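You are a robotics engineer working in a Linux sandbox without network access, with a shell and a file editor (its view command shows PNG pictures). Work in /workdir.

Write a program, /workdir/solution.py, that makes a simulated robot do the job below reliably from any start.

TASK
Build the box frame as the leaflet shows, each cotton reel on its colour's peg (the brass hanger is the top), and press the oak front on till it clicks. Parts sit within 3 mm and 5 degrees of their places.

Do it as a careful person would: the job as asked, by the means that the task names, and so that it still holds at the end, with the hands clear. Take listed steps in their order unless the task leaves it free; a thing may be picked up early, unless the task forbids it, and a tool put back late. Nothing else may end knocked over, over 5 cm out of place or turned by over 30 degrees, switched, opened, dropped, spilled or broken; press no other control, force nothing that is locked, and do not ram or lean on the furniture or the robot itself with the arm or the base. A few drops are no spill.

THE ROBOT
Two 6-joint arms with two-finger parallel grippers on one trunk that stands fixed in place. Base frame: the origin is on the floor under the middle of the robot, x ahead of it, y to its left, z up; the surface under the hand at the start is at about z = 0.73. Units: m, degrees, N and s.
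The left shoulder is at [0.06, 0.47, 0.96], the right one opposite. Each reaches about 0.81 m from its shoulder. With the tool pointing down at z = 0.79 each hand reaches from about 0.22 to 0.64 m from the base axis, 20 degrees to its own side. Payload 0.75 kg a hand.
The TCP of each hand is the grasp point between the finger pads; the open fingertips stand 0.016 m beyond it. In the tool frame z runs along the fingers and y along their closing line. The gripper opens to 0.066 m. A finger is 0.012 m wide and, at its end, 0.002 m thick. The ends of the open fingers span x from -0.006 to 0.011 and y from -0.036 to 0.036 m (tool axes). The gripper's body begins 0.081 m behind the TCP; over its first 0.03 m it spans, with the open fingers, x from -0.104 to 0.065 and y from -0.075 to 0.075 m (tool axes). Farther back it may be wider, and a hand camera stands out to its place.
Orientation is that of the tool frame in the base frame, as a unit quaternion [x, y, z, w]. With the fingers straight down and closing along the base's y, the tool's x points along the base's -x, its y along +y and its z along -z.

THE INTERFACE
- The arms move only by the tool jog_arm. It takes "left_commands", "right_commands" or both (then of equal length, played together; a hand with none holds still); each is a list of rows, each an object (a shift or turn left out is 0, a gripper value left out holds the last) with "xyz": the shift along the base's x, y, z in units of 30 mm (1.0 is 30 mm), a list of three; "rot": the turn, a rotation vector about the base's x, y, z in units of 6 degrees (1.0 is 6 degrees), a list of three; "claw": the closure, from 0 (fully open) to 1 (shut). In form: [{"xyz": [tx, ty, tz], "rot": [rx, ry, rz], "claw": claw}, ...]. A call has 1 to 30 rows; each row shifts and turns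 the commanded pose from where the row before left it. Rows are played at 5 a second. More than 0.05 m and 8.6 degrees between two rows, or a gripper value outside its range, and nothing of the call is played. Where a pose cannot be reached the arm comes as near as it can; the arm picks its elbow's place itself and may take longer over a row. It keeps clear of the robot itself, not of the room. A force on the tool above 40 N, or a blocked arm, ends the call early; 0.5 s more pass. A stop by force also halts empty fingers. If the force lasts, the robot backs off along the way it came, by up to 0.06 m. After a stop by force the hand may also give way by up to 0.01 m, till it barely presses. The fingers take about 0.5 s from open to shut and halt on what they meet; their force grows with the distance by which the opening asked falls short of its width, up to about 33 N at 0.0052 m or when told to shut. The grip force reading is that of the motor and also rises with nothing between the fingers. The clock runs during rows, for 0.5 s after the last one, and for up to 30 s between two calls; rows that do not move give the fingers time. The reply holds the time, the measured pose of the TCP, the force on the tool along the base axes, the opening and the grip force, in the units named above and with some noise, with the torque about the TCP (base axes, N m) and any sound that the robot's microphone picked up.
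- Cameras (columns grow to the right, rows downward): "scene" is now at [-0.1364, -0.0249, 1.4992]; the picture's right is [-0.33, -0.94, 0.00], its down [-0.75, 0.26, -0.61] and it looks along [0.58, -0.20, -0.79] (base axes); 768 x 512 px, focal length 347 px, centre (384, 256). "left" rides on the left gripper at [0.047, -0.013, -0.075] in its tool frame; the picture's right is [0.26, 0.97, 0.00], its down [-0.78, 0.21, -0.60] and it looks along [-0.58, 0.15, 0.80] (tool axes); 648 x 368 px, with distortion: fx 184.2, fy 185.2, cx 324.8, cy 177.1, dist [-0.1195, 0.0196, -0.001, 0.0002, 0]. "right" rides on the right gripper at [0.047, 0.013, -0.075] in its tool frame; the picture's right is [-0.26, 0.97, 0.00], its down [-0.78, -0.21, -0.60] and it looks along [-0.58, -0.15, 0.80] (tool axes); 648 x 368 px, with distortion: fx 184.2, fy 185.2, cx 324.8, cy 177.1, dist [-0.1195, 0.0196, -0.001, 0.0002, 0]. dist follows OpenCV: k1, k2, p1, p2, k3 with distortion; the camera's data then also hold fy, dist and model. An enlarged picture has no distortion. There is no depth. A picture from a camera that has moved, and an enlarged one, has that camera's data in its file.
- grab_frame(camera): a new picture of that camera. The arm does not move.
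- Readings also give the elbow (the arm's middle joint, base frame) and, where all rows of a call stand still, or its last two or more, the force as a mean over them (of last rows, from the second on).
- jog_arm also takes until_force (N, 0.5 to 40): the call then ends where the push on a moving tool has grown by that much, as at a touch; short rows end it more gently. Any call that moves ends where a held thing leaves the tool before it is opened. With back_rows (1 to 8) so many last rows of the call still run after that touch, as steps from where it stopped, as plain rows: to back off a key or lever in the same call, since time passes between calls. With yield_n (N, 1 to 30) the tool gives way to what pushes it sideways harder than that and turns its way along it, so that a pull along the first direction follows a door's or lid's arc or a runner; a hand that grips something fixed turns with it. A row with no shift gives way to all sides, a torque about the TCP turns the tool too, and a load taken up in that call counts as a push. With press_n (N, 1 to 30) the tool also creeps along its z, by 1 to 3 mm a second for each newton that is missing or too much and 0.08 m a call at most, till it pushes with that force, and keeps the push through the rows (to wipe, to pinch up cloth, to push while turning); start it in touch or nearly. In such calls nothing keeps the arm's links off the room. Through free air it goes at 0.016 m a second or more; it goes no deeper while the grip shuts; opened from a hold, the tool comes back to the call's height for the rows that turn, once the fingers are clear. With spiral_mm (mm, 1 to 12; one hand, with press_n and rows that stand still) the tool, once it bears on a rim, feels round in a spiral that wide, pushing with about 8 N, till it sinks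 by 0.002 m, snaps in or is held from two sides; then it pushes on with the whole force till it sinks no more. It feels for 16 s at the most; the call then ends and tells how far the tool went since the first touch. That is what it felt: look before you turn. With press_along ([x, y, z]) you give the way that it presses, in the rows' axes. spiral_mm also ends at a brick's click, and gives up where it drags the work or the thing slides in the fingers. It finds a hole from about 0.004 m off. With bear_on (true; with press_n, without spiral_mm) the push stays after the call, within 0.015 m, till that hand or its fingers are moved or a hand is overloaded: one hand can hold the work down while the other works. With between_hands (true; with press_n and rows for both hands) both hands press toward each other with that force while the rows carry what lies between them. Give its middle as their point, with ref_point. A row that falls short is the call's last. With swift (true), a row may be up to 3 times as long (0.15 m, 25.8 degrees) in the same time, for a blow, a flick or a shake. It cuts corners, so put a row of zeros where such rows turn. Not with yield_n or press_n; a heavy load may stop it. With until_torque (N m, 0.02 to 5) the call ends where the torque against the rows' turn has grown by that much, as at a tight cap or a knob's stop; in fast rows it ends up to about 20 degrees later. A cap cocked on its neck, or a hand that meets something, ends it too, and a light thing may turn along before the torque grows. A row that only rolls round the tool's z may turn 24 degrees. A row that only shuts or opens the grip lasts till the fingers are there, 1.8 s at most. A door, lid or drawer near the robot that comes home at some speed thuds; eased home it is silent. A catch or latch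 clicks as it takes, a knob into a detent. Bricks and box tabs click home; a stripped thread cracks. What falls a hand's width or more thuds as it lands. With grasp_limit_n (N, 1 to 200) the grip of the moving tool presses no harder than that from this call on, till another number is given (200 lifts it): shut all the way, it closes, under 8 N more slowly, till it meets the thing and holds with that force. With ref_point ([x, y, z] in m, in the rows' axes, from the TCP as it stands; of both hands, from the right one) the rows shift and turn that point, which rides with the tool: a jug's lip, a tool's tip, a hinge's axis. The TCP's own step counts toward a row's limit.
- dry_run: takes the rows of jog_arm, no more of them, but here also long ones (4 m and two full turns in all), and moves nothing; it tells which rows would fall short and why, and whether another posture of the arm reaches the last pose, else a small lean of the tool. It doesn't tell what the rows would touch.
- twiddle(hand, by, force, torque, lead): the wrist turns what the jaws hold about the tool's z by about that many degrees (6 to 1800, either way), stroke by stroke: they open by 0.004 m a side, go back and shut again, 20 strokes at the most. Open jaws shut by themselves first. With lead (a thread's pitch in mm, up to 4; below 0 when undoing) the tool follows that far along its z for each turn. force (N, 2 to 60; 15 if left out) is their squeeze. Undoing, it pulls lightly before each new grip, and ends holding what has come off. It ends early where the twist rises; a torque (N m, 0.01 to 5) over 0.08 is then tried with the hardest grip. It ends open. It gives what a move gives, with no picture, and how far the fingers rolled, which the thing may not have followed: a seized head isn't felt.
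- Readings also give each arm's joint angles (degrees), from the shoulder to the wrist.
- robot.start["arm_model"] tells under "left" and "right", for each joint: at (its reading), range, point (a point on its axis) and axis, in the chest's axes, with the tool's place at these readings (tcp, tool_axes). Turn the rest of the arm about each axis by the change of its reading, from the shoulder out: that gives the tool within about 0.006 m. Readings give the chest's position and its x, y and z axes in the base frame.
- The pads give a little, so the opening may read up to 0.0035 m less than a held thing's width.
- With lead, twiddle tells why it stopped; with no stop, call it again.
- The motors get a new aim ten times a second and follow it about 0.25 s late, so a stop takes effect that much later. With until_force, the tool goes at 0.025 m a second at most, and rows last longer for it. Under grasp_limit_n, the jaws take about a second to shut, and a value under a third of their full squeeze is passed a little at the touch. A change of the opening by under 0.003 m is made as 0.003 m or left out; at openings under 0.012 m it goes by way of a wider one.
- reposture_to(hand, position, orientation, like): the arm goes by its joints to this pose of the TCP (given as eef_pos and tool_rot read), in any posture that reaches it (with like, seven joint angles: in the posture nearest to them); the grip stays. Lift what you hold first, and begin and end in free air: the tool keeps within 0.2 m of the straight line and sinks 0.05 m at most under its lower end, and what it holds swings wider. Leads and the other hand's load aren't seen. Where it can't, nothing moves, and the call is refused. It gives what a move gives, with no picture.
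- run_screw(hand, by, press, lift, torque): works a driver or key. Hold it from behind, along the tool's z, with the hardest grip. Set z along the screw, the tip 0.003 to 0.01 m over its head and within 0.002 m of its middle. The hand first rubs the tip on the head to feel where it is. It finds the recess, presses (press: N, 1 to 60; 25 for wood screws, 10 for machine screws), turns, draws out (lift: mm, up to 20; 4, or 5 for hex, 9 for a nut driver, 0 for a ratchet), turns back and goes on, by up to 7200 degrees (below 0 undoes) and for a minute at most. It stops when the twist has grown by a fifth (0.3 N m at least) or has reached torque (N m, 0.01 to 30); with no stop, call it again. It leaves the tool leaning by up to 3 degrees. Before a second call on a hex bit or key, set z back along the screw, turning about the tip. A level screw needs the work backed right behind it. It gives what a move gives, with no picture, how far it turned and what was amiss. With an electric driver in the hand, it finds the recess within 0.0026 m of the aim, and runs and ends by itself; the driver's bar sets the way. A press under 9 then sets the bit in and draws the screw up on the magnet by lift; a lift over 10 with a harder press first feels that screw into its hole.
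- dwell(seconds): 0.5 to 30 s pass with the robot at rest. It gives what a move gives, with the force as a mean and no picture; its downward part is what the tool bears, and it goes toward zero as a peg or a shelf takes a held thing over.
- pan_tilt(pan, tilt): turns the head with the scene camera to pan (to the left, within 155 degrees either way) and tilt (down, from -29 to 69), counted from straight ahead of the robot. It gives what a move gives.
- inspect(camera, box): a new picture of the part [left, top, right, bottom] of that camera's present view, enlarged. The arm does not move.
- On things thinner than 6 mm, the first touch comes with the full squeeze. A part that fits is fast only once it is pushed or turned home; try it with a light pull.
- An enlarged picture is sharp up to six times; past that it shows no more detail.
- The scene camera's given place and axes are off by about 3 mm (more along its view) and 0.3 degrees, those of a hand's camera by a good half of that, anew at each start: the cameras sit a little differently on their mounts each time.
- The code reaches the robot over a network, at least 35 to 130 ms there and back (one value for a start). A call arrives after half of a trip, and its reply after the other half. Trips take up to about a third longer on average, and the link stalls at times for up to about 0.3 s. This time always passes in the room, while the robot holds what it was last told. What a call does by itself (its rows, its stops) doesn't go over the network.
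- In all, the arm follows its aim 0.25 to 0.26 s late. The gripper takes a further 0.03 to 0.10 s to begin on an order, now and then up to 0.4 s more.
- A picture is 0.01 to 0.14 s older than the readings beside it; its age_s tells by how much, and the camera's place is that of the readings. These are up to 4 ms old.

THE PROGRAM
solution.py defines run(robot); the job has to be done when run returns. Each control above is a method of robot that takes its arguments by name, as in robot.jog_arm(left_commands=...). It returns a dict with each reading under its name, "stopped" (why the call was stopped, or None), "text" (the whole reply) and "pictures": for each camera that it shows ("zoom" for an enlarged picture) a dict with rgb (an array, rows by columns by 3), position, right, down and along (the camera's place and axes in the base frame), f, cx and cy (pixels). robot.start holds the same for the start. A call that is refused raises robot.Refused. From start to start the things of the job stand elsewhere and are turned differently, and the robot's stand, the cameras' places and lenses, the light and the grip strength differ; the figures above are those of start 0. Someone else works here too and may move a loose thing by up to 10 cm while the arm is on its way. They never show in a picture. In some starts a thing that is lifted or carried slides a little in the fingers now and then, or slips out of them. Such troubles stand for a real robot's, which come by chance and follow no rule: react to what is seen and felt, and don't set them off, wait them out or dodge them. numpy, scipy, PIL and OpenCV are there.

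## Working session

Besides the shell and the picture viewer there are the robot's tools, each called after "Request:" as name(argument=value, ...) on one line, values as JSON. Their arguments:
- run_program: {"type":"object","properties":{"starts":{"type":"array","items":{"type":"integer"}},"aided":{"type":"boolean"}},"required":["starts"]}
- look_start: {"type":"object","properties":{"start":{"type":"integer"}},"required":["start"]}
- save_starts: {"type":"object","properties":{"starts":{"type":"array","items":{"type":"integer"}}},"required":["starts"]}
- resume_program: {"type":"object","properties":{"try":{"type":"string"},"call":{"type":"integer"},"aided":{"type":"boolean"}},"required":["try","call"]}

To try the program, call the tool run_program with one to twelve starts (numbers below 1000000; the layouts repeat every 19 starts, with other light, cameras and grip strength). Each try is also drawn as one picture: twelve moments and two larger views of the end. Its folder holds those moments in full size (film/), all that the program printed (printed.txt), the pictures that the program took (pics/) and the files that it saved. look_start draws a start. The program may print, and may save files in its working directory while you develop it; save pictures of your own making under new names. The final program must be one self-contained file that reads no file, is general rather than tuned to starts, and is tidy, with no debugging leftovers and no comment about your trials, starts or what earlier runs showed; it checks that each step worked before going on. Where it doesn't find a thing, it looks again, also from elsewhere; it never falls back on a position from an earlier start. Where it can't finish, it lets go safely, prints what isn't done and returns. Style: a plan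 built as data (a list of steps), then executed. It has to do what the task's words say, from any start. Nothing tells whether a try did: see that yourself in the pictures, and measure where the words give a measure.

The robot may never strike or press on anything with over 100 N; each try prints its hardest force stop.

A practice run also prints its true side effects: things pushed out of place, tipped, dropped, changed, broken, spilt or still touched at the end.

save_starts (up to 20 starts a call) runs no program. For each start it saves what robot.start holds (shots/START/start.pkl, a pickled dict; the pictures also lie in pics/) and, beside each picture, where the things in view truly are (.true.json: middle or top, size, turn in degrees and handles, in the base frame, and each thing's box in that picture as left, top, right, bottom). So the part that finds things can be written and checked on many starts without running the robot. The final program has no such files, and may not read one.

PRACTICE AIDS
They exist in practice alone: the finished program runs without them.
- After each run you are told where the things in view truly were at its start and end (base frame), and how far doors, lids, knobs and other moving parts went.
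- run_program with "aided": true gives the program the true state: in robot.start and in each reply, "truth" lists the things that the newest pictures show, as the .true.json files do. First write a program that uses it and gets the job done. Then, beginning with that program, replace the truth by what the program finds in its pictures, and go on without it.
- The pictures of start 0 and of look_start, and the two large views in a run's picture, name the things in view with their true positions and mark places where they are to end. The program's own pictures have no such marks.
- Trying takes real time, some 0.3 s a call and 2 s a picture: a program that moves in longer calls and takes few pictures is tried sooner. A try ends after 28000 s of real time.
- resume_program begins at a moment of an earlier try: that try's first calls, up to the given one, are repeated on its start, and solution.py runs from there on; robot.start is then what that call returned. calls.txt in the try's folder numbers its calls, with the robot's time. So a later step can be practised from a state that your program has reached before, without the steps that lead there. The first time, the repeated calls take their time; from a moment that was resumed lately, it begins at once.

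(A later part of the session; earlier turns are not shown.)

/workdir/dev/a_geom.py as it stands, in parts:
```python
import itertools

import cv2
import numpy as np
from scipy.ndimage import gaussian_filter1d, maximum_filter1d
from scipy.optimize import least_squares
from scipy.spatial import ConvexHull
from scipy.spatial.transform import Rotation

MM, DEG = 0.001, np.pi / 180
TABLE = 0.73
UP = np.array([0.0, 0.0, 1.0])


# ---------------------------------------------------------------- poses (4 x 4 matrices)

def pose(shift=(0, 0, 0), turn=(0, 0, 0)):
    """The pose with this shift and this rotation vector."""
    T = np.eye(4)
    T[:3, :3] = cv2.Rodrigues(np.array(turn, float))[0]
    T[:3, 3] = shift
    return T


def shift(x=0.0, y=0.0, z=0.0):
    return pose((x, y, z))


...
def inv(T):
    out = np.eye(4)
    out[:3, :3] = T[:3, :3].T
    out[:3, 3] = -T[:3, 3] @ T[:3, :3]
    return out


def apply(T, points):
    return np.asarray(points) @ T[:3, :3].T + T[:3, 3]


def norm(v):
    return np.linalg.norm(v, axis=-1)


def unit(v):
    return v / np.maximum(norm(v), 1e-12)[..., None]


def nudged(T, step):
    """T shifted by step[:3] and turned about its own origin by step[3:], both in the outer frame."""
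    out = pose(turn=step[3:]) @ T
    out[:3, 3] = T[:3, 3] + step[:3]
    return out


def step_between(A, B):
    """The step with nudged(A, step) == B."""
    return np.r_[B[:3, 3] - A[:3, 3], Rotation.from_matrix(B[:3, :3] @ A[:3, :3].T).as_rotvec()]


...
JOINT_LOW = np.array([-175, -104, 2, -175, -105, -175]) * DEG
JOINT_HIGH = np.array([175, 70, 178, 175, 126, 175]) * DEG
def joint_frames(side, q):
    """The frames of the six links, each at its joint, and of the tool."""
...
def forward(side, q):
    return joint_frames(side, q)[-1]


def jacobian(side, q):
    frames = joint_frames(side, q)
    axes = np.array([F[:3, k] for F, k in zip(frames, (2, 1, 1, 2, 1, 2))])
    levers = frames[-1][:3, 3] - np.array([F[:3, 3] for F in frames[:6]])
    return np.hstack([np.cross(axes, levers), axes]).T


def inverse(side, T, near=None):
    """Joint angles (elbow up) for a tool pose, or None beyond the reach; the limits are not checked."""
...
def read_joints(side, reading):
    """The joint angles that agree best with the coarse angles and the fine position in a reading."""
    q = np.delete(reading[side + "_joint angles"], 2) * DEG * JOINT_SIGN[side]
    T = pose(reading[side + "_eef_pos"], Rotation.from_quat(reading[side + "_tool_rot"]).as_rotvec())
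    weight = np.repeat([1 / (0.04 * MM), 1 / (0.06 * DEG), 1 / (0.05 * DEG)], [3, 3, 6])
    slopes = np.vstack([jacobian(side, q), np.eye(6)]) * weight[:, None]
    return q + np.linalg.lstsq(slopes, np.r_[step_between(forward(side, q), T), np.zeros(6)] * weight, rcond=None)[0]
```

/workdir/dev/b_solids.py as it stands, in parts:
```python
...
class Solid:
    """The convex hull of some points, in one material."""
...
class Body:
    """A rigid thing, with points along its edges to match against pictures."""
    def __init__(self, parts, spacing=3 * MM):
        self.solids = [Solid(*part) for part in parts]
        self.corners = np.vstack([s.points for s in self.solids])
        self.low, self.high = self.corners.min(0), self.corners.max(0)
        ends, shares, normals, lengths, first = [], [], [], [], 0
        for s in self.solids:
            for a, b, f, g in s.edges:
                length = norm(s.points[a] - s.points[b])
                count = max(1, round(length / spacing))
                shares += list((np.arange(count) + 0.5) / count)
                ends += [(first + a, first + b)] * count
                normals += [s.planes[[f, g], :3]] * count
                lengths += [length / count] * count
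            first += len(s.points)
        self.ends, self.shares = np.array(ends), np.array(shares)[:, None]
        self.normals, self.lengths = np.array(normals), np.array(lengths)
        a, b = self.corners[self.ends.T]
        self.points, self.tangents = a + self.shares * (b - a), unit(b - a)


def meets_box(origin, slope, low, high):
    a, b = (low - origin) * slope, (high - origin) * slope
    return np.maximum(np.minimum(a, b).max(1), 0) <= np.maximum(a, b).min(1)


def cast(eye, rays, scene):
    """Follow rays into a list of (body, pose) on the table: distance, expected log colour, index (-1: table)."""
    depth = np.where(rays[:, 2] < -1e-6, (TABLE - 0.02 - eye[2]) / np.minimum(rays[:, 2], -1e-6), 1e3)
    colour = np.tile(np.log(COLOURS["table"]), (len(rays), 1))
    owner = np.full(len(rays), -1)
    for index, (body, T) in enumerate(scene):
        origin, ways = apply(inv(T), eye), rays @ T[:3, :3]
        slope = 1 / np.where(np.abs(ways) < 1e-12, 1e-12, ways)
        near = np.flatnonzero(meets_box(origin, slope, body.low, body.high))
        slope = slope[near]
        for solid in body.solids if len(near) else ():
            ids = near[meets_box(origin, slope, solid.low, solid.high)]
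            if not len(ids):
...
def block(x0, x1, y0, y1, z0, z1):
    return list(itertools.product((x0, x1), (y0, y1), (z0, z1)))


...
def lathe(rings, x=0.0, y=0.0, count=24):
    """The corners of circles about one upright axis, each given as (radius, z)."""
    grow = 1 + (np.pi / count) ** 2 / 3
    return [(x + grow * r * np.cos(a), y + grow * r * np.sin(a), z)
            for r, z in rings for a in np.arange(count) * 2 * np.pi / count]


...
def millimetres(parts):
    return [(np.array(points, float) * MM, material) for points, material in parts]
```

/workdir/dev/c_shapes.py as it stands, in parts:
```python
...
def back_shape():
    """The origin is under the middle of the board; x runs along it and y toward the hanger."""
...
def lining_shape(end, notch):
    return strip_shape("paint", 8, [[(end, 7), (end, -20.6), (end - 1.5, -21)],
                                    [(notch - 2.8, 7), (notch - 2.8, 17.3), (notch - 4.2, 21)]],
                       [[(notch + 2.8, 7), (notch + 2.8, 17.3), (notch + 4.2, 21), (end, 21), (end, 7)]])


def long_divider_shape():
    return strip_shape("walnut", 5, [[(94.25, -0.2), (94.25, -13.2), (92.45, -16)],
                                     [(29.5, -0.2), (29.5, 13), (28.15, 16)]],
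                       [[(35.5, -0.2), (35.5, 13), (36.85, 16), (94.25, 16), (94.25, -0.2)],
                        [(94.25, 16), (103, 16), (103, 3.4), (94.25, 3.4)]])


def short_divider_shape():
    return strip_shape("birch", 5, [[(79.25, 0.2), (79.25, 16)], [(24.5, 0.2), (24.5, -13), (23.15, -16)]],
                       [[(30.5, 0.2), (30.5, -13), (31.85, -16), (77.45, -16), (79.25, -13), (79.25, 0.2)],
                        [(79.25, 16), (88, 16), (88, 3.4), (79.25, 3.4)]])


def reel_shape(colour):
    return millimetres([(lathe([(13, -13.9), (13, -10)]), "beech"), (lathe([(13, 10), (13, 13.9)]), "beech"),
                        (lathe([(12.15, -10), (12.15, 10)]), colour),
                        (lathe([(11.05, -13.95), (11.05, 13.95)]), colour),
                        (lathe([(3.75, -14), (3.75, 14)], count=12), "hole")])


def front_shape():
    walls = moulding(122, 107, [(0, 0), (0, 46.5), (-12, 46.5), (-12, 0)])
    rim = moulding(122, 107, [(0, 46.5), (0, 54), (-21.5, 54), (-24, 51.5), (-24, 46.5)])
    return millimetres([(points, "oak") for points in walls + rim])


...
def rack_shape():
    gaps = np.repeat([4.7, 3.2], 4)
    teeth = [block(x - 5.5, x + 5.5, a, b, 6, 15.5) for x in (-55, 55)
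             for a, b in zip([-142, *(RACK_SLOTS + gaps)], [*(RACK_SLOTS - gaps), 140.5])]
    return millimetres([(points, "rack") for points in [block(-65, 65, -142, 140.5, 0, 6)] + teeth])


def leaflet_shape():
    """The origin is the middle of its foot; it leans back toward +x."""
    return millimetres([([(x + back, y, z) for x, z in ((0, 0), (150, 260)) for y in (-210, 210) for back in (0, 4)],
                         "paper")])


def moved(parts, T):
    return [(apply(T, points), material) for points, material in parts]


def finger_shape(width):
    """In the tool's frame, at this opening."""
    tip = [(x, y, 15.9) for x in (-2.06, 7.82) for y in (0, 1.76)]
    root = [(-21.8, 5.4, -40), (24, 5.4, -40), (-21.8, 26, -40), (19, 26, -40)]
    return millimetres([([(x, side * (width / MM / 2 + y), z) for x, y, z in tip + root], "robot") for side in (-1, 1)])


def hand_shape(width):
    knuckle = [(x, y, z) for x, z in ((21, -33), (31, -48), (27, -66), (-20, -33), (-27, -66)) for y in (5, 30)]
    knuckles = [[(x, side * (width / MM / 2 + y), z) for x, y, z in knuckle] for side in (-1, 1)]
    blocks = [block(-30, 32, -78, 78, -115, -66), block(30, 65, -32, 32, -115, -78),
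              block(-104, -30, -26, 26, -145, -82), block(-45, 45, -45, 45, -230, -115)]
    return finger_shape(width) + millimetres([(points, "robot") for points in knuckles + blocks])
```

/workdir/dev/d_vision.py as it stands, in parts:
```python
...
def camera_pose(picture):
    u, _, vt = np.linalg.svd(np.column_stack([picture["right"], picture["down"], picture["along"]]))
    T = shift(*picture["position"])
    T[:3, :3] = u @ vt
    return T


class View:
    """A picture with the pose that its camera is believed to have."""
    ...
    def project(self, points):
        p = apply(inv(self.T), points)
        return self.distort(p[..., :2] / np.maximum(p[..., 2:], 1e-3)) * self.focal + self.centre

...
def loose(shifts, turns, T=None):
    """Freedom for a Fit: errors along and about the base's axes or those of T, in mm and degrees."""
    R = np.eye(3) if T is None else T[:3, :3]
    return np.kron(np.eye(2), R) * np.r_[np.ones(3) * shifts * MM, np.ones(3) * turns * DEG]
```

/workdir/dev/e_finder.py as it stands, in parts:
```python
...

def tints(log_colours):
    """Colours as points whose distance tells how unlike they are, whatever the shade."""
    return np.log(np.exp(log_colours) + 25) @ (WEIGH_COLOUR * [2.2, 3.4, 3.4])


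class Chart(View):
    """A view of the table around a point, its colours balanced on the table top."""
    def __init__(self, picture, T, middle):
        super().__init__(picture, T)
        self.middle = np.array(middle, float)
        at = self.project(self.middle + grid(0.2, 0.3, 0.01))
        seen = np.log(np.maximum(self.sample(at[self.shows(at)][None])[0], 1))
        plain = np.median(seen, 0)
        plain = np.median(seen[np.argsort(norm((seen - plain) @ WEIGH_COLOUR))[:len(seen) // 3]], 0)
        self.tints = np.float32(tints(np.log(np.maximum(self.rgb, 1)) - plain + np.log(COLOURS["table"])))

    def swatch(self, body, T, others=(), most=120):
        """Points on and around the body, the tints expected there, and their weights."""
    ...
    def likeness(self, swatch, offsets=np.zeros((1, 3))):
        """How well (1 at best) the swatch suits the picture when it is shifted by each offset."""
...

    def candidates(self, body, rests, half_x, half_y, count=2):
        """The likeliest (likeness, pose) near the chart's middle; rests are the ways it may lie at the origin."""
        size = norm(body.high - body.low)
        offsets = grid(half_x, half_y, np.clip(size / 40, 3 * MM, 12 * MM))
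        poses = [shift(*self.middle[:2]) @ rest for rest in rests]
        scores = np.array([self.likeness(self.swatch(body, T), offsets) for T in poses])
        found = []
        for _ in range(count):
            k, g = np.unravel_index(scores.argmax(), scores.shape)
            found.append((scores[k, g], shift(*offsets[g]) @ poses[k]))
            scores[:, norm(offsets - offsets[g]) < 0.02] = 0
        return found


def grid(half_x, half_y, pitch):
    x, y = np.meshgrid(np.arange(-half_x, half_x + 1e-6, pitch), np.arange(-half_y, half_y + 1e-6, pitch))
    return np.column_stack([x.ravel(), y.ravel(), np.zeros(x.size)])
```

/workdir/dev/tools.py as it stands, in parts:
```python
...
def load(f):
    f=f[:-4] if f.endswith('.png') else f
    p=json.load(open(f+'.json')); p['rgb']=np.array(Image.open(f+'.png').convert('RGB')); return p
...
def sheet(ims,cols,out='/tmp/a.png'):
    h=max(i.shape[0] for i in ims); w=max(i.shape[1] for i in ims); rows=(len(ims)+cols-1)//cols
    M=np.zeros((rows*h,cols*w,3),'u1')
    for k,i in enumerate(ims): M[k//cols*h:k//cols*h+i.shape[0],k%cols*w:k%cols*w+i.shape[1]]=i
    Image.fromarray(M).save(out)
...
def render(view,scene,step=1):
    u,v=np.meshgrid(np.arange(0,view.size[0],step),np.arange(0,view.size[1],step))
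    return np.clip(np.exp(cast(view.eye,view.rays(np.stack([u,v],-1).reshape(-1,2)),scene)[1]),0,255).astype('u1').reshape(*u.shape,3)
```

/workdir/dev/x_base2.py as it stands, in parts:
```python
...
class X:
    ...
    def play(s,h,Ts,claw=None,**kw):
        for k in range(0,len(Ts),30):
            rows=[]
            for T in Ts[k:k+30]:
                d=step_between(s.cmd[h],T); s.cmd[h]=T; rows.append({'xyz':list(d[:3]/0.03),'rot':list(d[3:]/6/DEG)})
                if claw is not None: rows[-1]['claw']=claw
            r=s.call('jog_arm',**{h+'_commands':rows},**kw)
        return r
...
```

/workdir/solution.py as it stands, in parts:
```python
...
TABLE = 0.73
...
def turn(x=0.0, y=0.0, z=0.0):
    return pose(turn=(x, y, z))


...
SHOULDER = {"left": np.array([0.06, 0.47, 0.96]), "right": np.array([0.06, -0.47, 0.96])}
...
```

```bash
cd /workdir; python3 - <<'E'
s=open('dev/a_geom.py').read()
a=s.index('MM, DEG')
s='''import itertools
from collections import namedtuple
from functools import lru_cache

import cv2
import numpy as np
from scipy.linalg import block_diag
from scipy.ndimage import gaussian_filter1d, maximum_filter1d
from scipy.spatial import ConvexHull
from scipy.spatial.transform import Rotation

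'''+s[a:]
s=s.replace('''# ---------------------------------------------------------------- poses''','''class Trouble(Exception):
    """A step did not go as planned."""


# ---------------------------------------------------------------- poses''')
open('dev/a_geom.py','w').write(s)
s=open('dev/e_finder.py').read()
a=s.index('    def candidates'); b=s.index('def grid')
s=s[:a]+'''    def candidates(self, body, rests, others, count):
        """The likeliest (likeness, pose) in the chart; rests are the ways that the body may lie at the origin."""
        offsets = grid(0.3, CHART_WIDTH / 4, np.clip(norm(body.high - body.low) / 40, 3 * MM, 12 * MM))
        found = []
        for side in (-1, 1):
            poses = [shift(self.middle[0], self.middle[1] + side * CHART_WIDTH / 4) @ rest for rest in rests]
            scores = np.array([self.likeness(self.swatch(body, T), offsets) for T in poses])
            for other, T in others:
                inside = apply(inv(T), poses[0][:3, 3] + offsets)[:, :2]
                scores[:, ((inside > other.low[:2]) & (inside < other.high[:2])).all(1)] = -1
            for _ in range(count):
                k, g = np.unravel_index(scores.argmax(), scores.shape)
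                found.append((scores[k, g], shift(*offsets[g]) @ poses[k]))
                scores[:, norm(offsets - offsets[g]) < 0.02] = -1
        return found


'''+s[b:]
s=s.replace('def tints(','CHART_WIDTH = 0.36\n\n\ndef tints(')
open('dev/e_finder.py','w').write(s)
s=open('dev/b_solids.py').read()
s=s.replace('''        self.points, self.tangents = a + self.shares * (b - a), unit(b - a)
''','''        self.points, self.tangents = a + self.shares * (b - a), unit(b - a)
        self.probes = np.vstack([self.corners, self.points])

    def gap(self, points, far):
        """How near the points come to the body (below 0: inside it); far if they keep at least that far off."""
        points = points[((points > self.low - far) & (points < self.high + far)).all(1)]
        if not len(points):
            return far
        return min(far, *((points @ s.planes[:, :3].T + s.planes[:, 3]).max(1).min() for s in self.solids))


def clearance(points, scene, far=0.03):
    """The least gap between some points and a list of (body, pose)."""
    low, high, least = points.min(0), points.max(0), far
    for body, T in scene:
        middle, half = apply(T, (body.low + body.high) / 2), np.abs(T[:3, :3]) @ (body.high - body.low) / 2 + far
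        if (middle - half < high).all() and (middle + half > low).all():
            least = min(least, body.gap((points - T[:3, 3]) @ T[:3, :3], far))
    return least
''')
s=s.replace("        self.solids = [Solid(*part) for part in parts]\n","        self.parts, self.solids = parts, [Solid(*part) for part in parts]\n")
open('dev/b_solids.py','w').write(s)
s=open('dev/c_shapes.py').read()
a=s.index('def hand_shape')
s=s[:a]+'''@lru_cache(None)
def hand_body(opening):
    """The hand at an opening in whole mm, with its two cameras."""
    knuckle = [(x, y, z) for x, z in ((21, -33), (31, -48), (27, -66), (-20, -33), (-27, -66)) for y in (5, 30)]
    knuckles = [[(x, side * (opening / 2 + y), z) for x, y, z in knuckle] for side in (-1, 1)]
    blocks = [block(-30, 32, -78, 78, -115, -66), block(30, 65, -32, 32, -115, -78),
              block(-104, -30, -26, 26, -145, -82), block(-45, 45, -45, 45, -230, -115)]
    return Body(finger_shape(opening * MM) + millimetres([(points, "robot") for points in knuckles + blocks]), 8 * MM)


def blocks_body(material, *sizes, spacing=10 * MM):
    return Body(millimetres([(block(*size), material) for size in sizes]), spacing)


LINK = blocks_body("robot", (-35, 35, -40, 40, -25, 310), spacing=30 * MM)
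TABLE_TOP = blocks_body("table", (-500, 2000, -2000, 2000, 600, 730), spacing=9)
TRUNK = blocks_body("robot", (-400, 167, -600, 600, 700, 835), (-40, 135, -560, -380, 835, 1000),
                    (-40, 135, 380, 560, 835, 1000), spacing=9)
WALL = blocks_body("wall", (-300, 1000, -300, 0, 0, 900))
'''
open('dev/c_shapes.py','w').write(s)
E
cat > dev/f_belief.py <<'E'


# ---------------------------------------------------------------- what is believed about poses, and how surely

class Belief:
    """One Kalman filter over the errors of all poses and joint readings."""

    def __init__(self):
        self.spread, self.members = np.zeros((0, 0)), []

    def enrol(self, member, freedom):
        first = len(self.spread)
        self.spread = block_diag(self.spread, freedom @ freedom.T)
        self.members.append(member)
        return slice(first, len(self.spread))

    def learn(self, slopes, step, before, after):
        """Take in that slopes @ errors was found to be step, its spread narrowing from before to after."""
        gain = np.linalg.solve(before, slopes @ self.spread).T
        self.spread -= gain @ (before - after) @ gain.T
        self.spread = (self.spread + self.spread.T) / 2
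        for member in self.members:
            member.correct(gain[member.slot] @ step)

    def recast(self, slot, rows, freedom):
        """The errors in a slot become rows @ errors, plus fresh ones."""
        self.spread[slot] = rows @ self.spread
        self.spread[:, slot] = self.spread @ rows.T
        self.spread[slot, slot] += freedom @ freedom.T

    def fade(self, slot, keep, freedom):
        """The errors in a slot shrink to these shares, and fresh ones are added."""
        self.recast(slot, np.eye(len(self.spread))[slot] * np.reshape(keep, (-1, 1)), freedom)


def lever(origin, point):
    """Turns a step about origin into the same motion as a step about point."""
    M = np.eye(6)
    M[:3, 3:] = np.cross(np.eye(3), point - origin).T
    return M


class Frame:
    """An uncertain pose, in the room or on a carrier; its errors are counted along its own axes."""

    def __init__(self, belief, local, freedom, carrier=None):
        self.belief, self.local, self.carrier = belief, local, carrier
        self.slot = belief.enrol(self, freedom)

    @property
    def T(self):
        return self.carrier.T @ self.local if self.carrier else self.local

    def slopes(self, point):
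        """How each error in the belief moves this frame, as a step about a point."""
        T = self.T
        slopes = self.carrier.slopes(point) if self.carrier else np.zeros((6, len(self.belief.spread)))
        slopes[:, self.slot] = lever(T[:3, 3], point) @ np.kron(np.eye(2), T[:3, :3])
        return slopes

    def correct(self, step):
        self.local = self.local @ pose(step[:3], step[3:])

    def blur(self, freedom):
        self.belief.fade(self.slot, 1, freedom)

    def put(self, local, freedom, carrier=None, keep=0):
        """Give it a new pose; keep marks the axes along which the old belief still holds."""
        self.local, self.carrier = local, carrier
        self.belief.fade(self.slot, keep, freedom)

    def pass_to(self, carrier):
        """It stays where it is, and from now on moves with another carrier."""
        T = self.T
        rows = self.slopes(T[:3, 3]) - (carrier.slopes(T[:3, 3]) if carrier else 0)
        self.belief.recast(self.slot, np.kron(np.eye(2), T[:3, :3].T) @ rows, loose(0, 0))
        self.local, self.carrier = (inv(carrier.T) @ T if carrier else T), carrier
E
cat > dev/g_robot.py <<'E'


# ---------------------------------------------------------------- cameras and arms

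class Camera(Frame):
    def __init__(self, robot, belief, name, picture, local, freedom, carrier=None):
        super().__init__(belief, local, freedom, carrier)
        self.robot, self.name, self.whole = robot, name, View(picture)

    def enlarge(self, box):
        return self.robot.inspect(camera=self.name, box=[int(round(v)) for v in box])["pictures"]["zoom"]

    def enlarge_at(self, point, width):
        """A picture that shows so many metres around a point."""
        self.whole.T = self.T
        size = self.whole.size
        half = size / 2 * np.clip(width * self.whole.focal[0] / apply(inv(self.T), point)[2] / size[0], 1 / 6, 0.9)
        middle = np.clip(self.whole.project(point), half, size - half)
        return self.enlarge([*(middle - half), *(middle + half)])


HAND_VIEW = (224, 10, 424, 240)
JOINT_ERROR = np.array([0.7, 1.0, 1.0, 2.2, 2.0, 2.5]) * DEG
JOINT_PLAY = np.array([0.05, 0.07, 0.07, 0.2, 0.15, 0.25]) * DEG
STICTION = np.array([0.08, 0.9, 0.42, 0.2, 0.22, 0.05]) * DEG
SMALL_MOVE = np.array([0.04, 0.12, 0.12, 0.1, 0.08, 0.1]) * DEG
FULL_OPENING = 0.066


class Arm:
    """One arm. Its true joint angles are the read ones plus a lasting error and a changing play."""

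    def __init__(self, robot, belief, side, on_reply):
        self.robot, self.belief, self.side, self.on_reply = robot, belief, side, on_reply
        self.errors = np.zeros((2, 6))
        self.slot = belief.enrol(self, np.diag(np.r_[JOINT_ERROR, JOINT_PLAY]))
        self.q = self.aim = read_joints(side, robot.start)
        self.lean = np.zeros(6)
        self.read(robot.start)
        picture = robot.start["pictures"][side]
        self.camera = Camera(robot, belief, side, picture, inv(self.T) @ camera_pose(picture), loose(1.8, 0.25), self)

    @property
    def posture(self):
        return self.q + self.errors.sum(0)

    @property
    def T(self):
        return forward(self.side, self.posture)

    def slopes(self, point):
        slopes = np.zeros((6, len(self.belief.spread)))
        slopes[:, self.slot] = np.tile(lever(self.T[:3, 3], point) @ jacobian(self.side, self.posture), 2)
        return slopes

    def correct(self, step):
        self.errors += step.reshape(2, 6)

    def read(self, reply):
        q = read_joints(self.side, reply)
        keep = np.exp(-np.abs(q - self.q) / (6 * DEG) - norm(q - self.q) / (40 * DEG))
        self.errors[1] *= keep
        self.belief.fade(self.slot, np.r_[np.ones(6), keep], np.diag(np.r_[np.zeros(6), JOINT_PLAY * np.sqrt(1 - keep ** 2)]))
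        self.q, self.width = q, reply[self.side + "_gripper_width"]

    def bodies(self, posture=None, width=None):
        frames = joint_frames(self.side, self.posture if posture is None else posture)
        hand = hand_body(round((self.width if width is None else width) / MM))
        return [(hand, frames[-1]), (LINK, frames[2]), (LINK, frames[1])]

    def posture_for(self, T):
        """The true joint angles that put the tool at T with some room left to move, or None."""
        posture = inverse(self.side, T)
        if posture is None:
            return None
        q = posture - self.errors[0]
        fits = (q > JOINT_LOW + 6 * DEG).all() and (q < JOINT_HIGH - 6 * DEG).all()
        return posture if fits and q[2] > 32 * DEG and q[4] > 15 * DEG and abs(q[3]) < 120 * DEG else None

    def send(self, aims, opening=None, **options):
        """Play joint aims as rows of jog_arm."""
        poses = [forward(self.side, q) for q in [self.aim] + aims]
        steps = [step_between(a, b) for a, b in zip(poses, poses[1:])]
        rows = [{"xyz": (s[:3] / 0.03).tolist(), "rot": (s[3:] / (6 * DEG)).tolist()} for s in steps]
        if opening is not None:
            rows[0]["claw"] = float(np.clip(1 - opening / FULL_OPENING, 0, 1))
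        reply = self.robot.jog_arm(**{self.side + "_commands": rows}, **options)
        self.aim = aims[-1]
        self.on_reply(reply)
        if reply["stopped"]:
            self.aim, self.lean = self.q, np.zeros(6)
            raise Trouble(f"the {self.side} arm was stopped: {reply['stopped']}")

    def advance(self, moves):
        """Make joint moves, one a row. The aim leads by as much as friction holds each joint back."""
        for first in range(0, len(moves), 29):
            aims, lean, start = [self.aim], self.lean, self.q
            for move in moves[first:first + 29]:
                change = np.minimum(np.abs(move) / SMALL_MOVE, 1) ** 2 * (np.sign(move) - lean)
                lean = lean + change
                aims.append(aims[-1] + move + 0.8 * change * STICTION)
            self.send(aims[1:] + aims[-1:])
            went = self.q - start
            stuck = np.clip(self.lean + (aims[-1] - aims[0] - went) / STICTION, -1, 1)
            self.lean = np.where(np.abs(went) > 0.12 * DEG, np.sign(went), stuck) if len(moves) < 4 else lean

    def follow(self, postures, pace=0.025):
        """Go through postures, by at most pace metres a row."""
        moves, here = [], self.posture
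        for posture in postures:
            speed = np.max([np.abs(jacobian(self.side, q) @ (posture - here)) for q in (here, posture)], 0)
            count = int(np.ceil(max(norm(speed[:3]), 0.22 * norm(speed[3:]), 0.2 * np.abs(posture - here).max(), 1e-9)
                                / pace))
            moves += [(posture - here) / count] * count
            here = posture
        self.advance(moves)

    def slide(self, goal, pace=0.012):
        """Go straight to a pose nearby."""
        start = self.T
        step = step_between(start, goal)
        count = 1 + int(norm(step[:3]) / pace)
        postures = [inverse(self.side, nudged(start, step * (k + 1) / count), self.posture) for k in range(count)]
        if any(posture is None for posture in postures):
            raise Trouble(f"the {self.side} hand cannot reach that far")
        self.follow(postures, pace)

    def correction(self, goal):
        """The joint move toward a pose that cares most for the place across the table and the heading."""
        weight = 1 / np.array([0.3 * MM, 0.3 * MM, 1.5 * MM, DEG, DEG, 0.15 * DEG])
        effort = np.diag(1 / (np.array([2, 0.4, 0.4, 1, 1, 2]) * DEG))
        slopes = np.vstack([jacobian(self.side, self.posture) * weight[:, None], effort])
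        return np.linalg.lstsq(slopes, np.r_[step_between(self.T, goal) * weight, np.zeros(6)], rcond=None)[0]

    def is_at(self, goal, within):
        miss = step_between(self.T, goal)
        return max(norm(miss[:2]), abs(miss[2]) / 4, 0.03 * norm(miss[3:5]), 0.11 * abs(miss[5])) < within

    def settle(self, goal, within=0.4 * MM):
        if not self.is_at(goal, 3 * MM):
            self.slide(goal)
        for _ in range(12):
            if self.is_at(goal, within):
                return
            self.advance([0.8 * self.correction(goal)])

    def relax(self):
        """Stop pushing."""
        self.send([(self.aim + self.q) / 2, self.q])
        self.lean = np.zeros(6)

    def grip(self, opening, **options):
        self.send([self.aim] * 3, opening, **options)
E
```

```text
(no output)
```

```bash
cd /workdir; python3 - <<'E'
s=open('dev/e_finder.py').read()
s=s.replace('''        plain = np.median(seen[np.argsort''','''        for _ in range(4):
            plain = np.median(seen[np.argsort''')
open('dev/e_finder.py','w').write(s)
E
cat > dev/h_kinds.py <<'E'


# ---------------------------------------------------------------- kinds of things, and ways to hold them

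Grasp = namedtuple("Grasp", "tool width cost")       # tool: the tool's pose in the thing's frame
Kind = namedtuple("Kind", "body hull rests twins grasps", defaults=((), ()))
FINGERTIP = np.array([2.9, 0, 16]) * MM


def grasp(tip, heading, lean, width, cost):
    """From above, with the fingertips at tip (mm), leaning about the closing line (degrees)."""
    tool = pose(np.array(tip) * MM, (0, 0, heading * DEG)) @ turn(y=np.pi - lean * DEG) @ shift(*-FINGERTIP)
    return Grasp(tool, width * MM, cost + (lean / 35) ** 2)


def headings(step, stop=360, start=0, z=0.0):
    return [pose((0, 0, z), (0, 0, angle * DEG)) for angle in range(start, stop, step)]


def outline(body):
    return Body([(block(*np.column_stack([body.low, body.high]).ravel()), "table")], 10 * MM)


def reel_kind(colour):
    grasps = [grasp((0, 0, -3), heading, lean, 25, 0) for heading in range(0, 360, 15) for lean in range(-48, 49, 8)]
    hull = Body(millimetres([(lathe([(13, -14), (13, 14)], count=10), colour)]), 15 * MM)
    return Kind(Body(reel_shape(colour)), hull, [shift(z=TABLE + 14 * MM)], headings(10), grasps)


def strip_kind(shape):
    body = Body(shape)
    end, half, top = body.high / MM
    grasps = [grasp((x, 0, top - depth), heading, lean, 2 * half, (x / 55) ** 2 + (18 - depth) / 8)
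              for x in np.arange(-6, 7) * 15 if abs(x) < end - 11 and abs(x) != 30
              for heading in (0, 180) for lean in range(-50, 51, 10) for depth in (12, 18)]
    return Kind(body, outline(body), [], headings(180), grasps)


def plain_kind(shape, rests):
    body = Body(shape)
    return Kind(body, outline(body), rests)


def front_kind():
    grasps = [grasp((x * 110, y * 95, 48.5), heading + 90 * x, lean, 24, 2 * abs(x))
              for x, y in ((0, -1), (0, 1), (-1, 0), (1, 0)) for heading in (0, 180) for lean in range(-40, 41, 10)]
    return plain_kind(front_shape(), headings(8, 180, z=TABLE))._replace(twins=headings(180), grasps=grasps)


LONG_LINING, SHORT_LINING = strip_kind(lining_shape(103, 32.5)), strip_kind(lining_shape(79.5, 27.5))
LONG_DIVIDER, SHORT_DIVIDER = strip_kind(long_divider_shape()), strip_kind(short_divider_shape())
FRONT = front_kind()
BACK = plain_kind(back_shape(), headings(8, z=TABLE))._replace(
    hull=blocks_body("board", (-122, 122, -107, 107, 0, 18),
                     *[(x - 3, x + 3, y - 3, y + 3, 18, 36) for x in (-65, 0, 65) for y in (-55, 0, 55)]))
RACK = plain_kind(rack_shape(), headings(6, z=TABLE))
LEAFLET = Kind(Body(leaflet_shape(), 8 * MM),
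               Body(millimetres([([(x, y, z) for x, z in ((0, 0), (150, 260), (190, 0)) for y in (-210, 210)], "paper")]), 9),
               headings(6, 49, -48, TABLE))
E
cat > dev/i_bench.py <<'E'


# ---------------------------------------------------------------- the workbench: finding and following things

class Thing(Frame):
    def __init__(self, belief, name, kind):
        super().__init__(belief, np.eye(4), loose(0, 0))
        self.name, self.kind, self.known = name, kind, False


@lru_cache(32)
def joined(*pieces):
    """One body from several, each given as (body, flattened pose)."""
    return Body([part for body, T in pieces for part in moved(body.parts, np.reshape(T, (4, 4)))])


def flat(shifts, spin, T):
    """The freedom (mm, degrees) of a thing at T to slide and spin on the table, along its own axes."""
    return loose((shifts, shifts, 0.2), (0.05, 0.05, spin), inv(T))


class Bench:
    """The robot and all that it knows of the things in front of it."""

    def __init__(self, robot):
        self.robot, self.belief, self.reply = robot, Belief(), robot.start
        self.arms = self.left, self.right = [Arm(robot, self.belief, side, self.take_in) for side in SHOULDER]
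        self.fingers = {arm: Frame(self.belief, np.eye(4), loose(0.3, 0.4), arm) for arm in self.arms}
        self.things, self.head = [], None
        self.back, self.rack = self.add("back", BACK), self.add("rack", RACK)
        self.leaflet, self.wall = self.add("leaflet", LEAFLET), self.add("wall", Kind(WALL, WALL, []))

    def add(self, name, kind):
        self.things.append(Thing(self.belief, name, kind))
        return self.things[-1]

    def take_in(self, reply):
        self.reply = reply
        for arm in self.arms:
            arm.read(reply)

    def other(self, arm):
        return self.left if arm is self.right else self.right

    def aim_head(self, pan=-8, tilt=49):
        self.take_in(self.robot.pan_tilt(pan=pan, tilt=tilt))
        picture = self.robot.grab_frame(camera="scene")["pictures"]["scene"]
        self.head = Camera(self.robot, self.belief, "scene", picture, camera_pose(picture), loose((3, 3, 5), 0.3))

    def riders(self, thing):
        """The strips that stand in a thing; they are matched as one body with it."""
        return [t for t in self.things if t.known and t.carrier is thing and len(t.kind.twins) == 2]

    def figure(self, thing):
        pieces = [(thing.kind.body, np.eye(4))] + [(t.kind.body, t.local) for t in self.riders(thing)]
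        return joined(*[(body, tuple(T.round(4).ravel())) for body, T in pieces]) if pieces[1:] else thing.kind.body

    def scenery(self, *but):
        """All that may hide a thing or show behind it."""
        skipped = [*but, *(rider for thing in but for rider in self.riders(thing))]
        things = [(t.kind.body, t.T) for t in self.things if t.known and t not in skipped]
        return things + self.left.bodies() + self.right.bodies() + [(TRUNK, np.eye(4))]

    def match(self, camera, view, frame, body, others, doubt=None):
        """Fit a body near its believed pose; returns the fit and a function that takes it into the belief."""
        view.T, T = camera.T, frame.T
        slopes = frame.slopes(T[:3, 3]) - camera.slopes(T[:3, 3])
        floor = loose(0.12 + 0.25 * norm(T[:3, 3] - view.eye), 0.08)
        before = slopes @ self.belief.spread @ slopes.T + floor @ floor.T
        if doubt is not None:
            before += slopes[:, frame.slot] @ doubt @ doubt.T @ slopes[:, frame.slot].T
        fit = Fit(view, body, T, np.linalg.cholesky(before), others)

        def accept():
            if doubt is not None:
                frame.blur(doubt)
            self.belief.learn(slopes, step_between(T, fit.T), before, fit.spread)
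        return fit, accept

    def observe(self, camera, view, thing, doubt=None):
        """Learn from a view of a thing, which may have shifted by doubt. Tells whether it was seen."""
        body, others = self.figure(thing), self.scenery(thing)
        fit, accept = self.match(camera, view, thing, body, others)
        if doubt is not None and fit.match < 0.8:
            wider, accept_wider = self.match(camera, view, thing, body, others, doubt)
            if wider.match > fit.match + 0.08:
                fit, accept = wider, accept_wider
        seen = fit.match > 0.5 and fit.count > 12
        if seen:
            accept()
        return seen

    def observe_fingers(self, arm, camera, view):
        hand = hand_body(round(arm.width / MM))
        others = [(Body(hand.parts[2:], 9), arm.T)] + [item for item in self.scenery() if item[0] is not hand]
        fit, accept = self.match(camera, view, self.fingers[arm], Body(finger_shape(arm.width), MM), others)
        if fit.match > 0.6 and fit.count > 12:
            accept()

    def charts(self):
        middles = [np.array([0.47, -0.48 + k * CHART_WIDTH, TABLE]) for k in range(3)]
        return [Chart(self.head.enlarge_at(middle, 0.85), self.head.T, middle) for middle in middles]

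    def find(self, thing, charts):
        """Seek a thing all over the table. Tells whether it was found."""
        body, others = self.figure(thing), self.scenery(thing)
        taken = [(t.kind.hull, t.T) for t in self.things if t.known and t is not thing and t.carrier is None]
        rough = [(score, T, chart) for chart in charts for score, T in chart.candidates(body, thing.kind.rests, taken, 2)]
        rough.sort(key=lambda item: -item[0])
        size, best = norm(body.high - body.low), (0, None)
        freedom = loose((30 * size + 2, 30 * size + 2, 0), (0, 0, 4 if len(thing.kind.rests) > 1 else 0))
        for _, T, chart in rough[:5]:
            fit = Fit(chart, body, T, freedom, others)
            merit = fit.match * chart.likeness(chart.swatch(body, fit.T, others, 600))[0] * (fit.count > 10)
            best = max(best, (merit, fit.T, chart), key=lambda item: item[0])
        thing.known = best[0] > 0.25
        if thing.known:
            thing.put(best[1], flat(8, 1.5, best[1]))
            self.observe(self.head, best[2], thing)
        return thing.known
E
cat > dev/build.py <<'E'
#!/usr/bin/env python3
import sys,glob
fs=sorted(glob.glob('/workdir/dev/[a-w]_*.py'))+['/workdir/dev/'+f for f in sys.argv[1:]]
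s=''.join(open(f).read() for f in fs); compile(s,'solution.py','exec'); open('/workdir/solution.py','w').write(s); print(len(s.splitlines()),'lines')
E
chmod +x dev/build.py
cat > /tmp/t.py <<'E'
exec(open('/workdir/dev/tools.py').read())
names='red orange yellow green blue purple pink black white'.split(); RK={c:reel_kind(c) for c in names}
class Fake:
    def __init__(s,i):
        L=pickle.load(open(f'runs/006_start{i}/log.pkl','rb')); s.start=pickle.load(open(f'shots/{i}/start.pkl','rb')); e=[e for e in L if e['tag']=='scene'][0]; s.s=e['s']; s.p=e['pictures']['scene']
    def pan_tilt(s,**k): return s.s
    def grab_frame(s,camera): return {'pictures':{'scene':s.p}}
    def inspect(s,camera,box):
        l,t,r,b=box; k=768/(r-l); p=dict(s.p); p['rgb']=cv2.warpAffine(p['rgb'],np.array([[k,0,-l*k+(k-1)/2],[0,k,-t*k+(k-1)/2]]),(768,512),flags=2); p['f']*=k; p['cx']=(p['cx']-l)*k; p['cy']=(p['cy']-t)*k
        return {'pictures':{'zoom':p}}
ims=[]
for i in (3,5,18):
    t0=time.time(); b=Bench(Fake(i)); b.aim_head(); ch=b.charts()
    for k,K in enumerate([LONG_LINING]*2+[SHORT_LINING]*2+[LONG_DIVIDER]*2+[SHORT_DIVIDER]*2):
        s=b.add('s',K); s.put(shift(0,RACK_SLOTS[k]*MM,6*MM+K.body.high[2]),loose(1,1),b.rack); s.known=True
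    for t in [b.rack,b.back,b.add('front',FRONT),b.leaflet]+[b.add(c,RK[c]) for c in names]: print(t.name,b.find(t,ch),end=' ')
    print(time.time()-t0)
    v=b.head.whole; ims+=[np.uint8(v.rgb)[100:400],render(v,b.scenery())[100:400]]
sheet(ims,2)
E
python3 /tmp/t.py
```

```text
rack True back True front True leaflet False red True Traceback (most recent call last):
  File "/tmp/t.py", line 16, in <module>
    for t in [b.rack,b.back,b.add('front',FRONT),b.leaflet]+[b.add(c,RK[c]) for c in names]: print(t.name,b.find(t,ch),end=' ')
                                                                                                          ~~~~~~^^^^^^
  File "/workdir/dev/i_bench.py", line 114, in find
    merit = fit.match * chart.likeness(chart.swatch(body, fit.T, others, 600))[0] * (fit.count > 10)
                        ~~~~~~~~~~~~~~^^^^^^^^^^^^^^^^^^^^^^^^^^^^^^^^^^^^^^^^
  File "/workdir/dev/e_finder.py", line 48, in likeness
    seen = cv2.remap(self.tints, at, None, cv2.INTER_NEAREST).transpose(0, 2, 1)
           ~~~~~~~~~^^^^^^^^^^^^^^^^^^^^^^^^^^^^^^^^^^^^^^^^^
cv2.error: OpenCV(4.12.0) /io/opencv/modules/imgproc/src/imgwarp.cpp:1703: error: (-215:Assertion failed) !_map1.empty() in function 'remap'
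```

View /tmp/a.png

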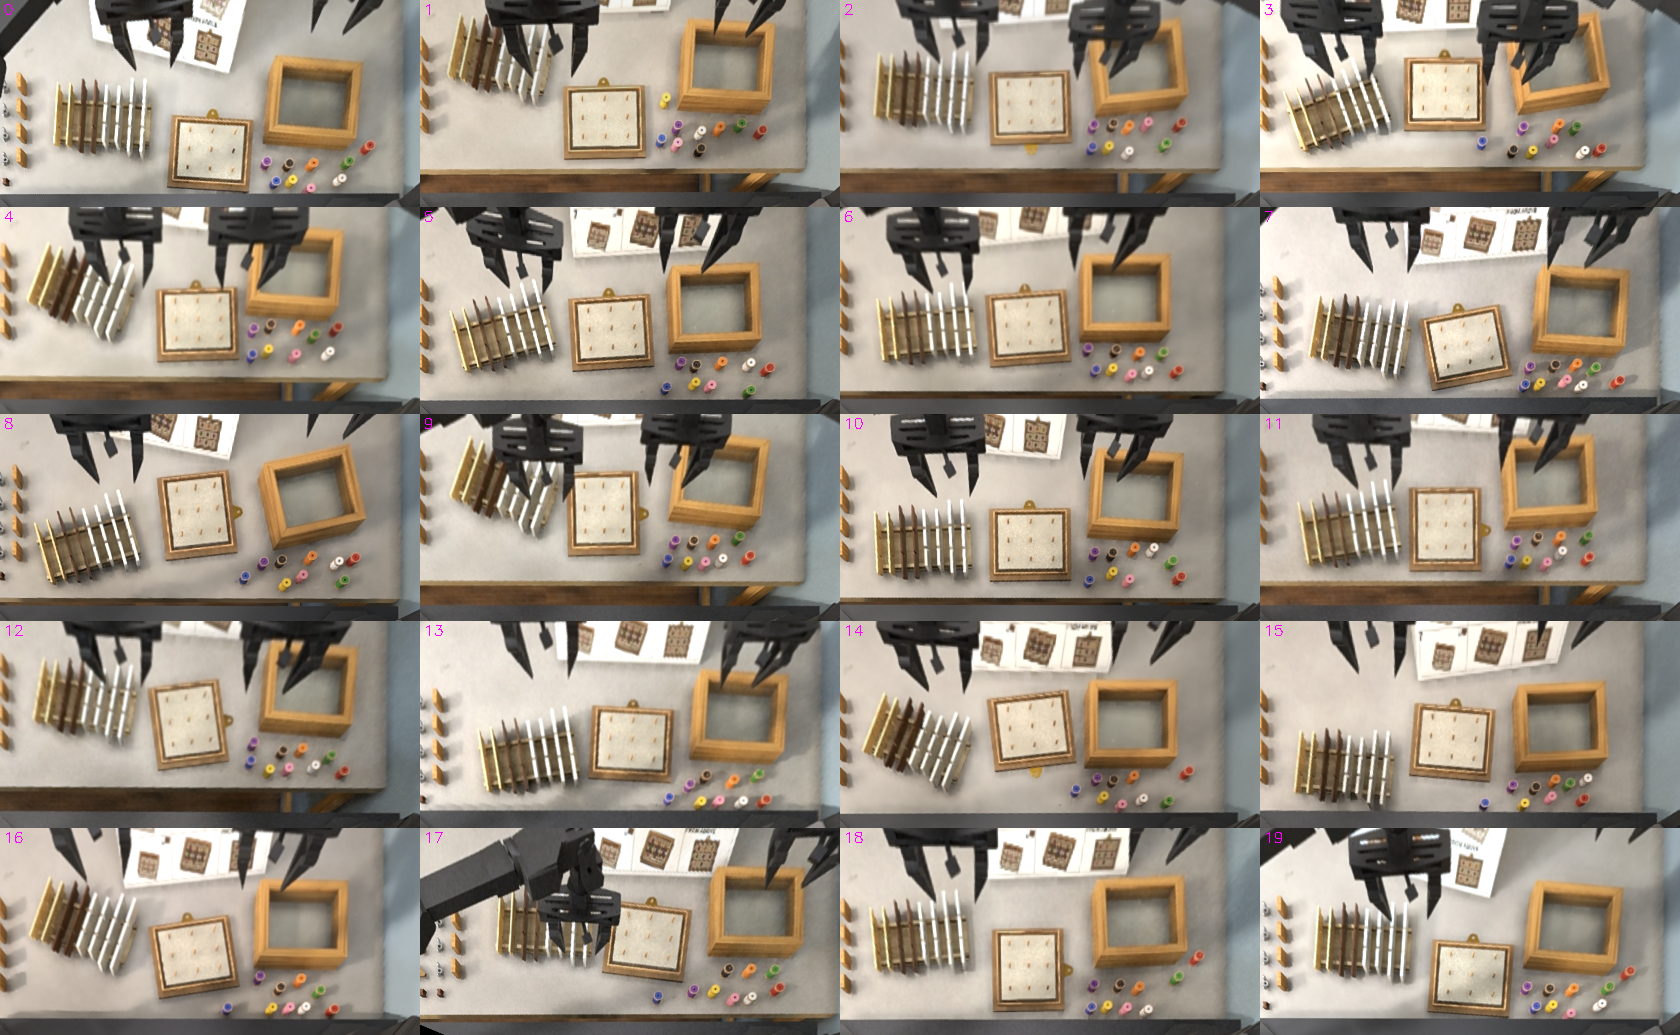

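```bash
cd /workdir; python3 - <<'E'
s=open('dev/i_bench.py').read()
s=s.replace('''            merit = fit.match * chart.likeness(chart.swatch(body, fit.T, others, 600))[0] * (fit.count > 10)
            best = max(best, (merit, fit.T, chart), key=lambda item: item[0])
''','''            if fit.count > 10:
                merit = fit.match * chart.likeness(chart.swatch(body, fit.T, others, 600))[0]
                best = max(best, (merit, fit.T, chart), key=lambda item: item[0])
                DBG.append(f'{fit.match:.2f}:{merit:.2f}')
''')
s=s.replace('''    def charts(self):
        middles = [np.array([0.47, -0.48 + k * CHART_WIDTH, TABLE]) for k in range(3)]
        return [Chart(self.head.enlarge_at(middle, 0.85), self.head.T, middle) for middle in middles]
''','''    def charts(self, x=0.47, width=0.85):
        middles = [np.array([x, -0.48 + k * CHART_WIDTH, TABLE]) for k in range(3)]
        return [Chart(self.head.enlarge_at(middle, width), self.head.T, middle) for middle in middles]

    def find_wall(self, chart):
        """The wall on the right is where the table's hue ends."""
        x, y = np.meshgrid(np.arange(0.35, 0.7, 0.01), np.arange(-0.55, -0.85, -0.002))
        at = chart.project(np.dstack([x, y, np.full_like(x, TABLE)]))
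        hue = np.median(cv2.remap(chart.tints, np.float32(at), None, cv2.INTER_LINEAR)[..., 1:], 1)
        change = norm(hue - np.median(hue[:20], 0))
        edge = y[np.argmax(np.r_[change[:-1] > max(0.3, 0.5 * np.median(change[-30:])), True]), 0]
        self.wall.put(shift(0, edge, TABLE), loose(0, 0))
        self.wall.known = True
''')
open('dev/i_bench.py','w').write(s)
s=open('dev/c_shapes.py').read()
a=s.index('def leaflet_shape'); b=s.index('def moved')
s=s[:a]+'''def leaflet_shape():
    """The origin is the middle of its foot; it leans back toward +x."""
    return moved(millimetres([(block(0, 3, -210, 210, 0, 300), "paper")]), turn(y=30 * DEG))


'''+s[b:]
open('dev/c_shapes.py','w').write(s)
s=open('/tmp/t.py').read()
s=s.replace("ims=[]","ims=[]; DBG=[]").replace("print(t.name,b.find(t,ch),end=' ')","print(t.name,b.find(t,b.charts(0.75,1.3) if t is b.leaflet else ch),*DBG[:3],end=' | '); DBG.clear()").replace("    print(time","    b.find_wall(ch[0]); print(b.wall.T[1,3],time")
open('/tmp/t.py','w').write(s)
E
python3 /tmp/t.py
```

```text
rack True 0.64:0.48 0.08:0.04 0.46:0.27 | back True 0.80:0.64 0.32:0.13 0.33:0.15 | front True 0.52:0.44 0.53:0.45 0.07:0.02 | leaflet False | red True 0.50:0.39 0.26:0.10 0.48:0.16 | orange True 0.44:0.32 0.39:0.22 0.41:0.23 | yellow False 0.37:0.22 0.40:0.19 0.39:0.24 | green True 0.45:0.27 0.28:0.07 | blue False 0.24:0.13 | purple False 0.30:0.17 0.36:0.15 | pink False 0.37:0.19 0.25:0.12 | black False 0.35:0.18 | white False 0.50:0.23 0.15:0.03 0.16:0.03 | -0.6480000000000001 20.181933879852295
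rack True 0.75:0.59 0.76:0.60 0.76:0.60 | back True 0.85:0.69 0.44:0.20 0.34:0.16 | front True 0.88:0.73 0.88:0.73 0.44:0.16 | leaflet False | red True 0.60:0.48 0.30:0.15 0.22:0.07 | orange True 0.45:0.35 0.51:0.35 | yellow True 0.43:0.28 0.45:0.22 | green True 0.45:0.30 0.38:0.25 0.25:0.06 | blue False 0.28:0.16 0.19:0.06 | purple False 0.41:0.25 0.41:0.19 0.16:0.05 | pink True 0.46:0.28 0.49:0.27 0.24:0.07 | black False 0.43:0.23 0.50:0.24 0.41:0.13 | white True 0.63:0.35 0.45:0.12 0.54:0.15 | -0.6540000000000001 20.328665733337402
rack True 0.56:0.43 0.08:0.04 0.07:0.02 | back True 0.77:0.65 0.28:0.10 0.77:0.64 | front True 0.60:0.51 0.59:0.50 0.19:0.06 | leaflet False | red True 0.49:0.35 0.25:0.11 0.40:0.18 | orange True 0.45:0.33 0.34:0.20 0.42:0.21 | yellow False 0.34:0.22 0.37:0.18 0.22:0.08 | green False 0.36:0.21 0.20:0.06 0.16:0.04 | blue False 0.21:0.08 | purple False 0.23:0.12 0.29:0.11 | pink False 0.19:0.09 0.30:0.14 0.16:0.04 | black False 0.33:0.13 0.30:0.09 0.27:0.11 | white False 0.51:0.24 0.31:0.07 0.43:0.08 | -0.6580000000000001 19.091010332107544
```

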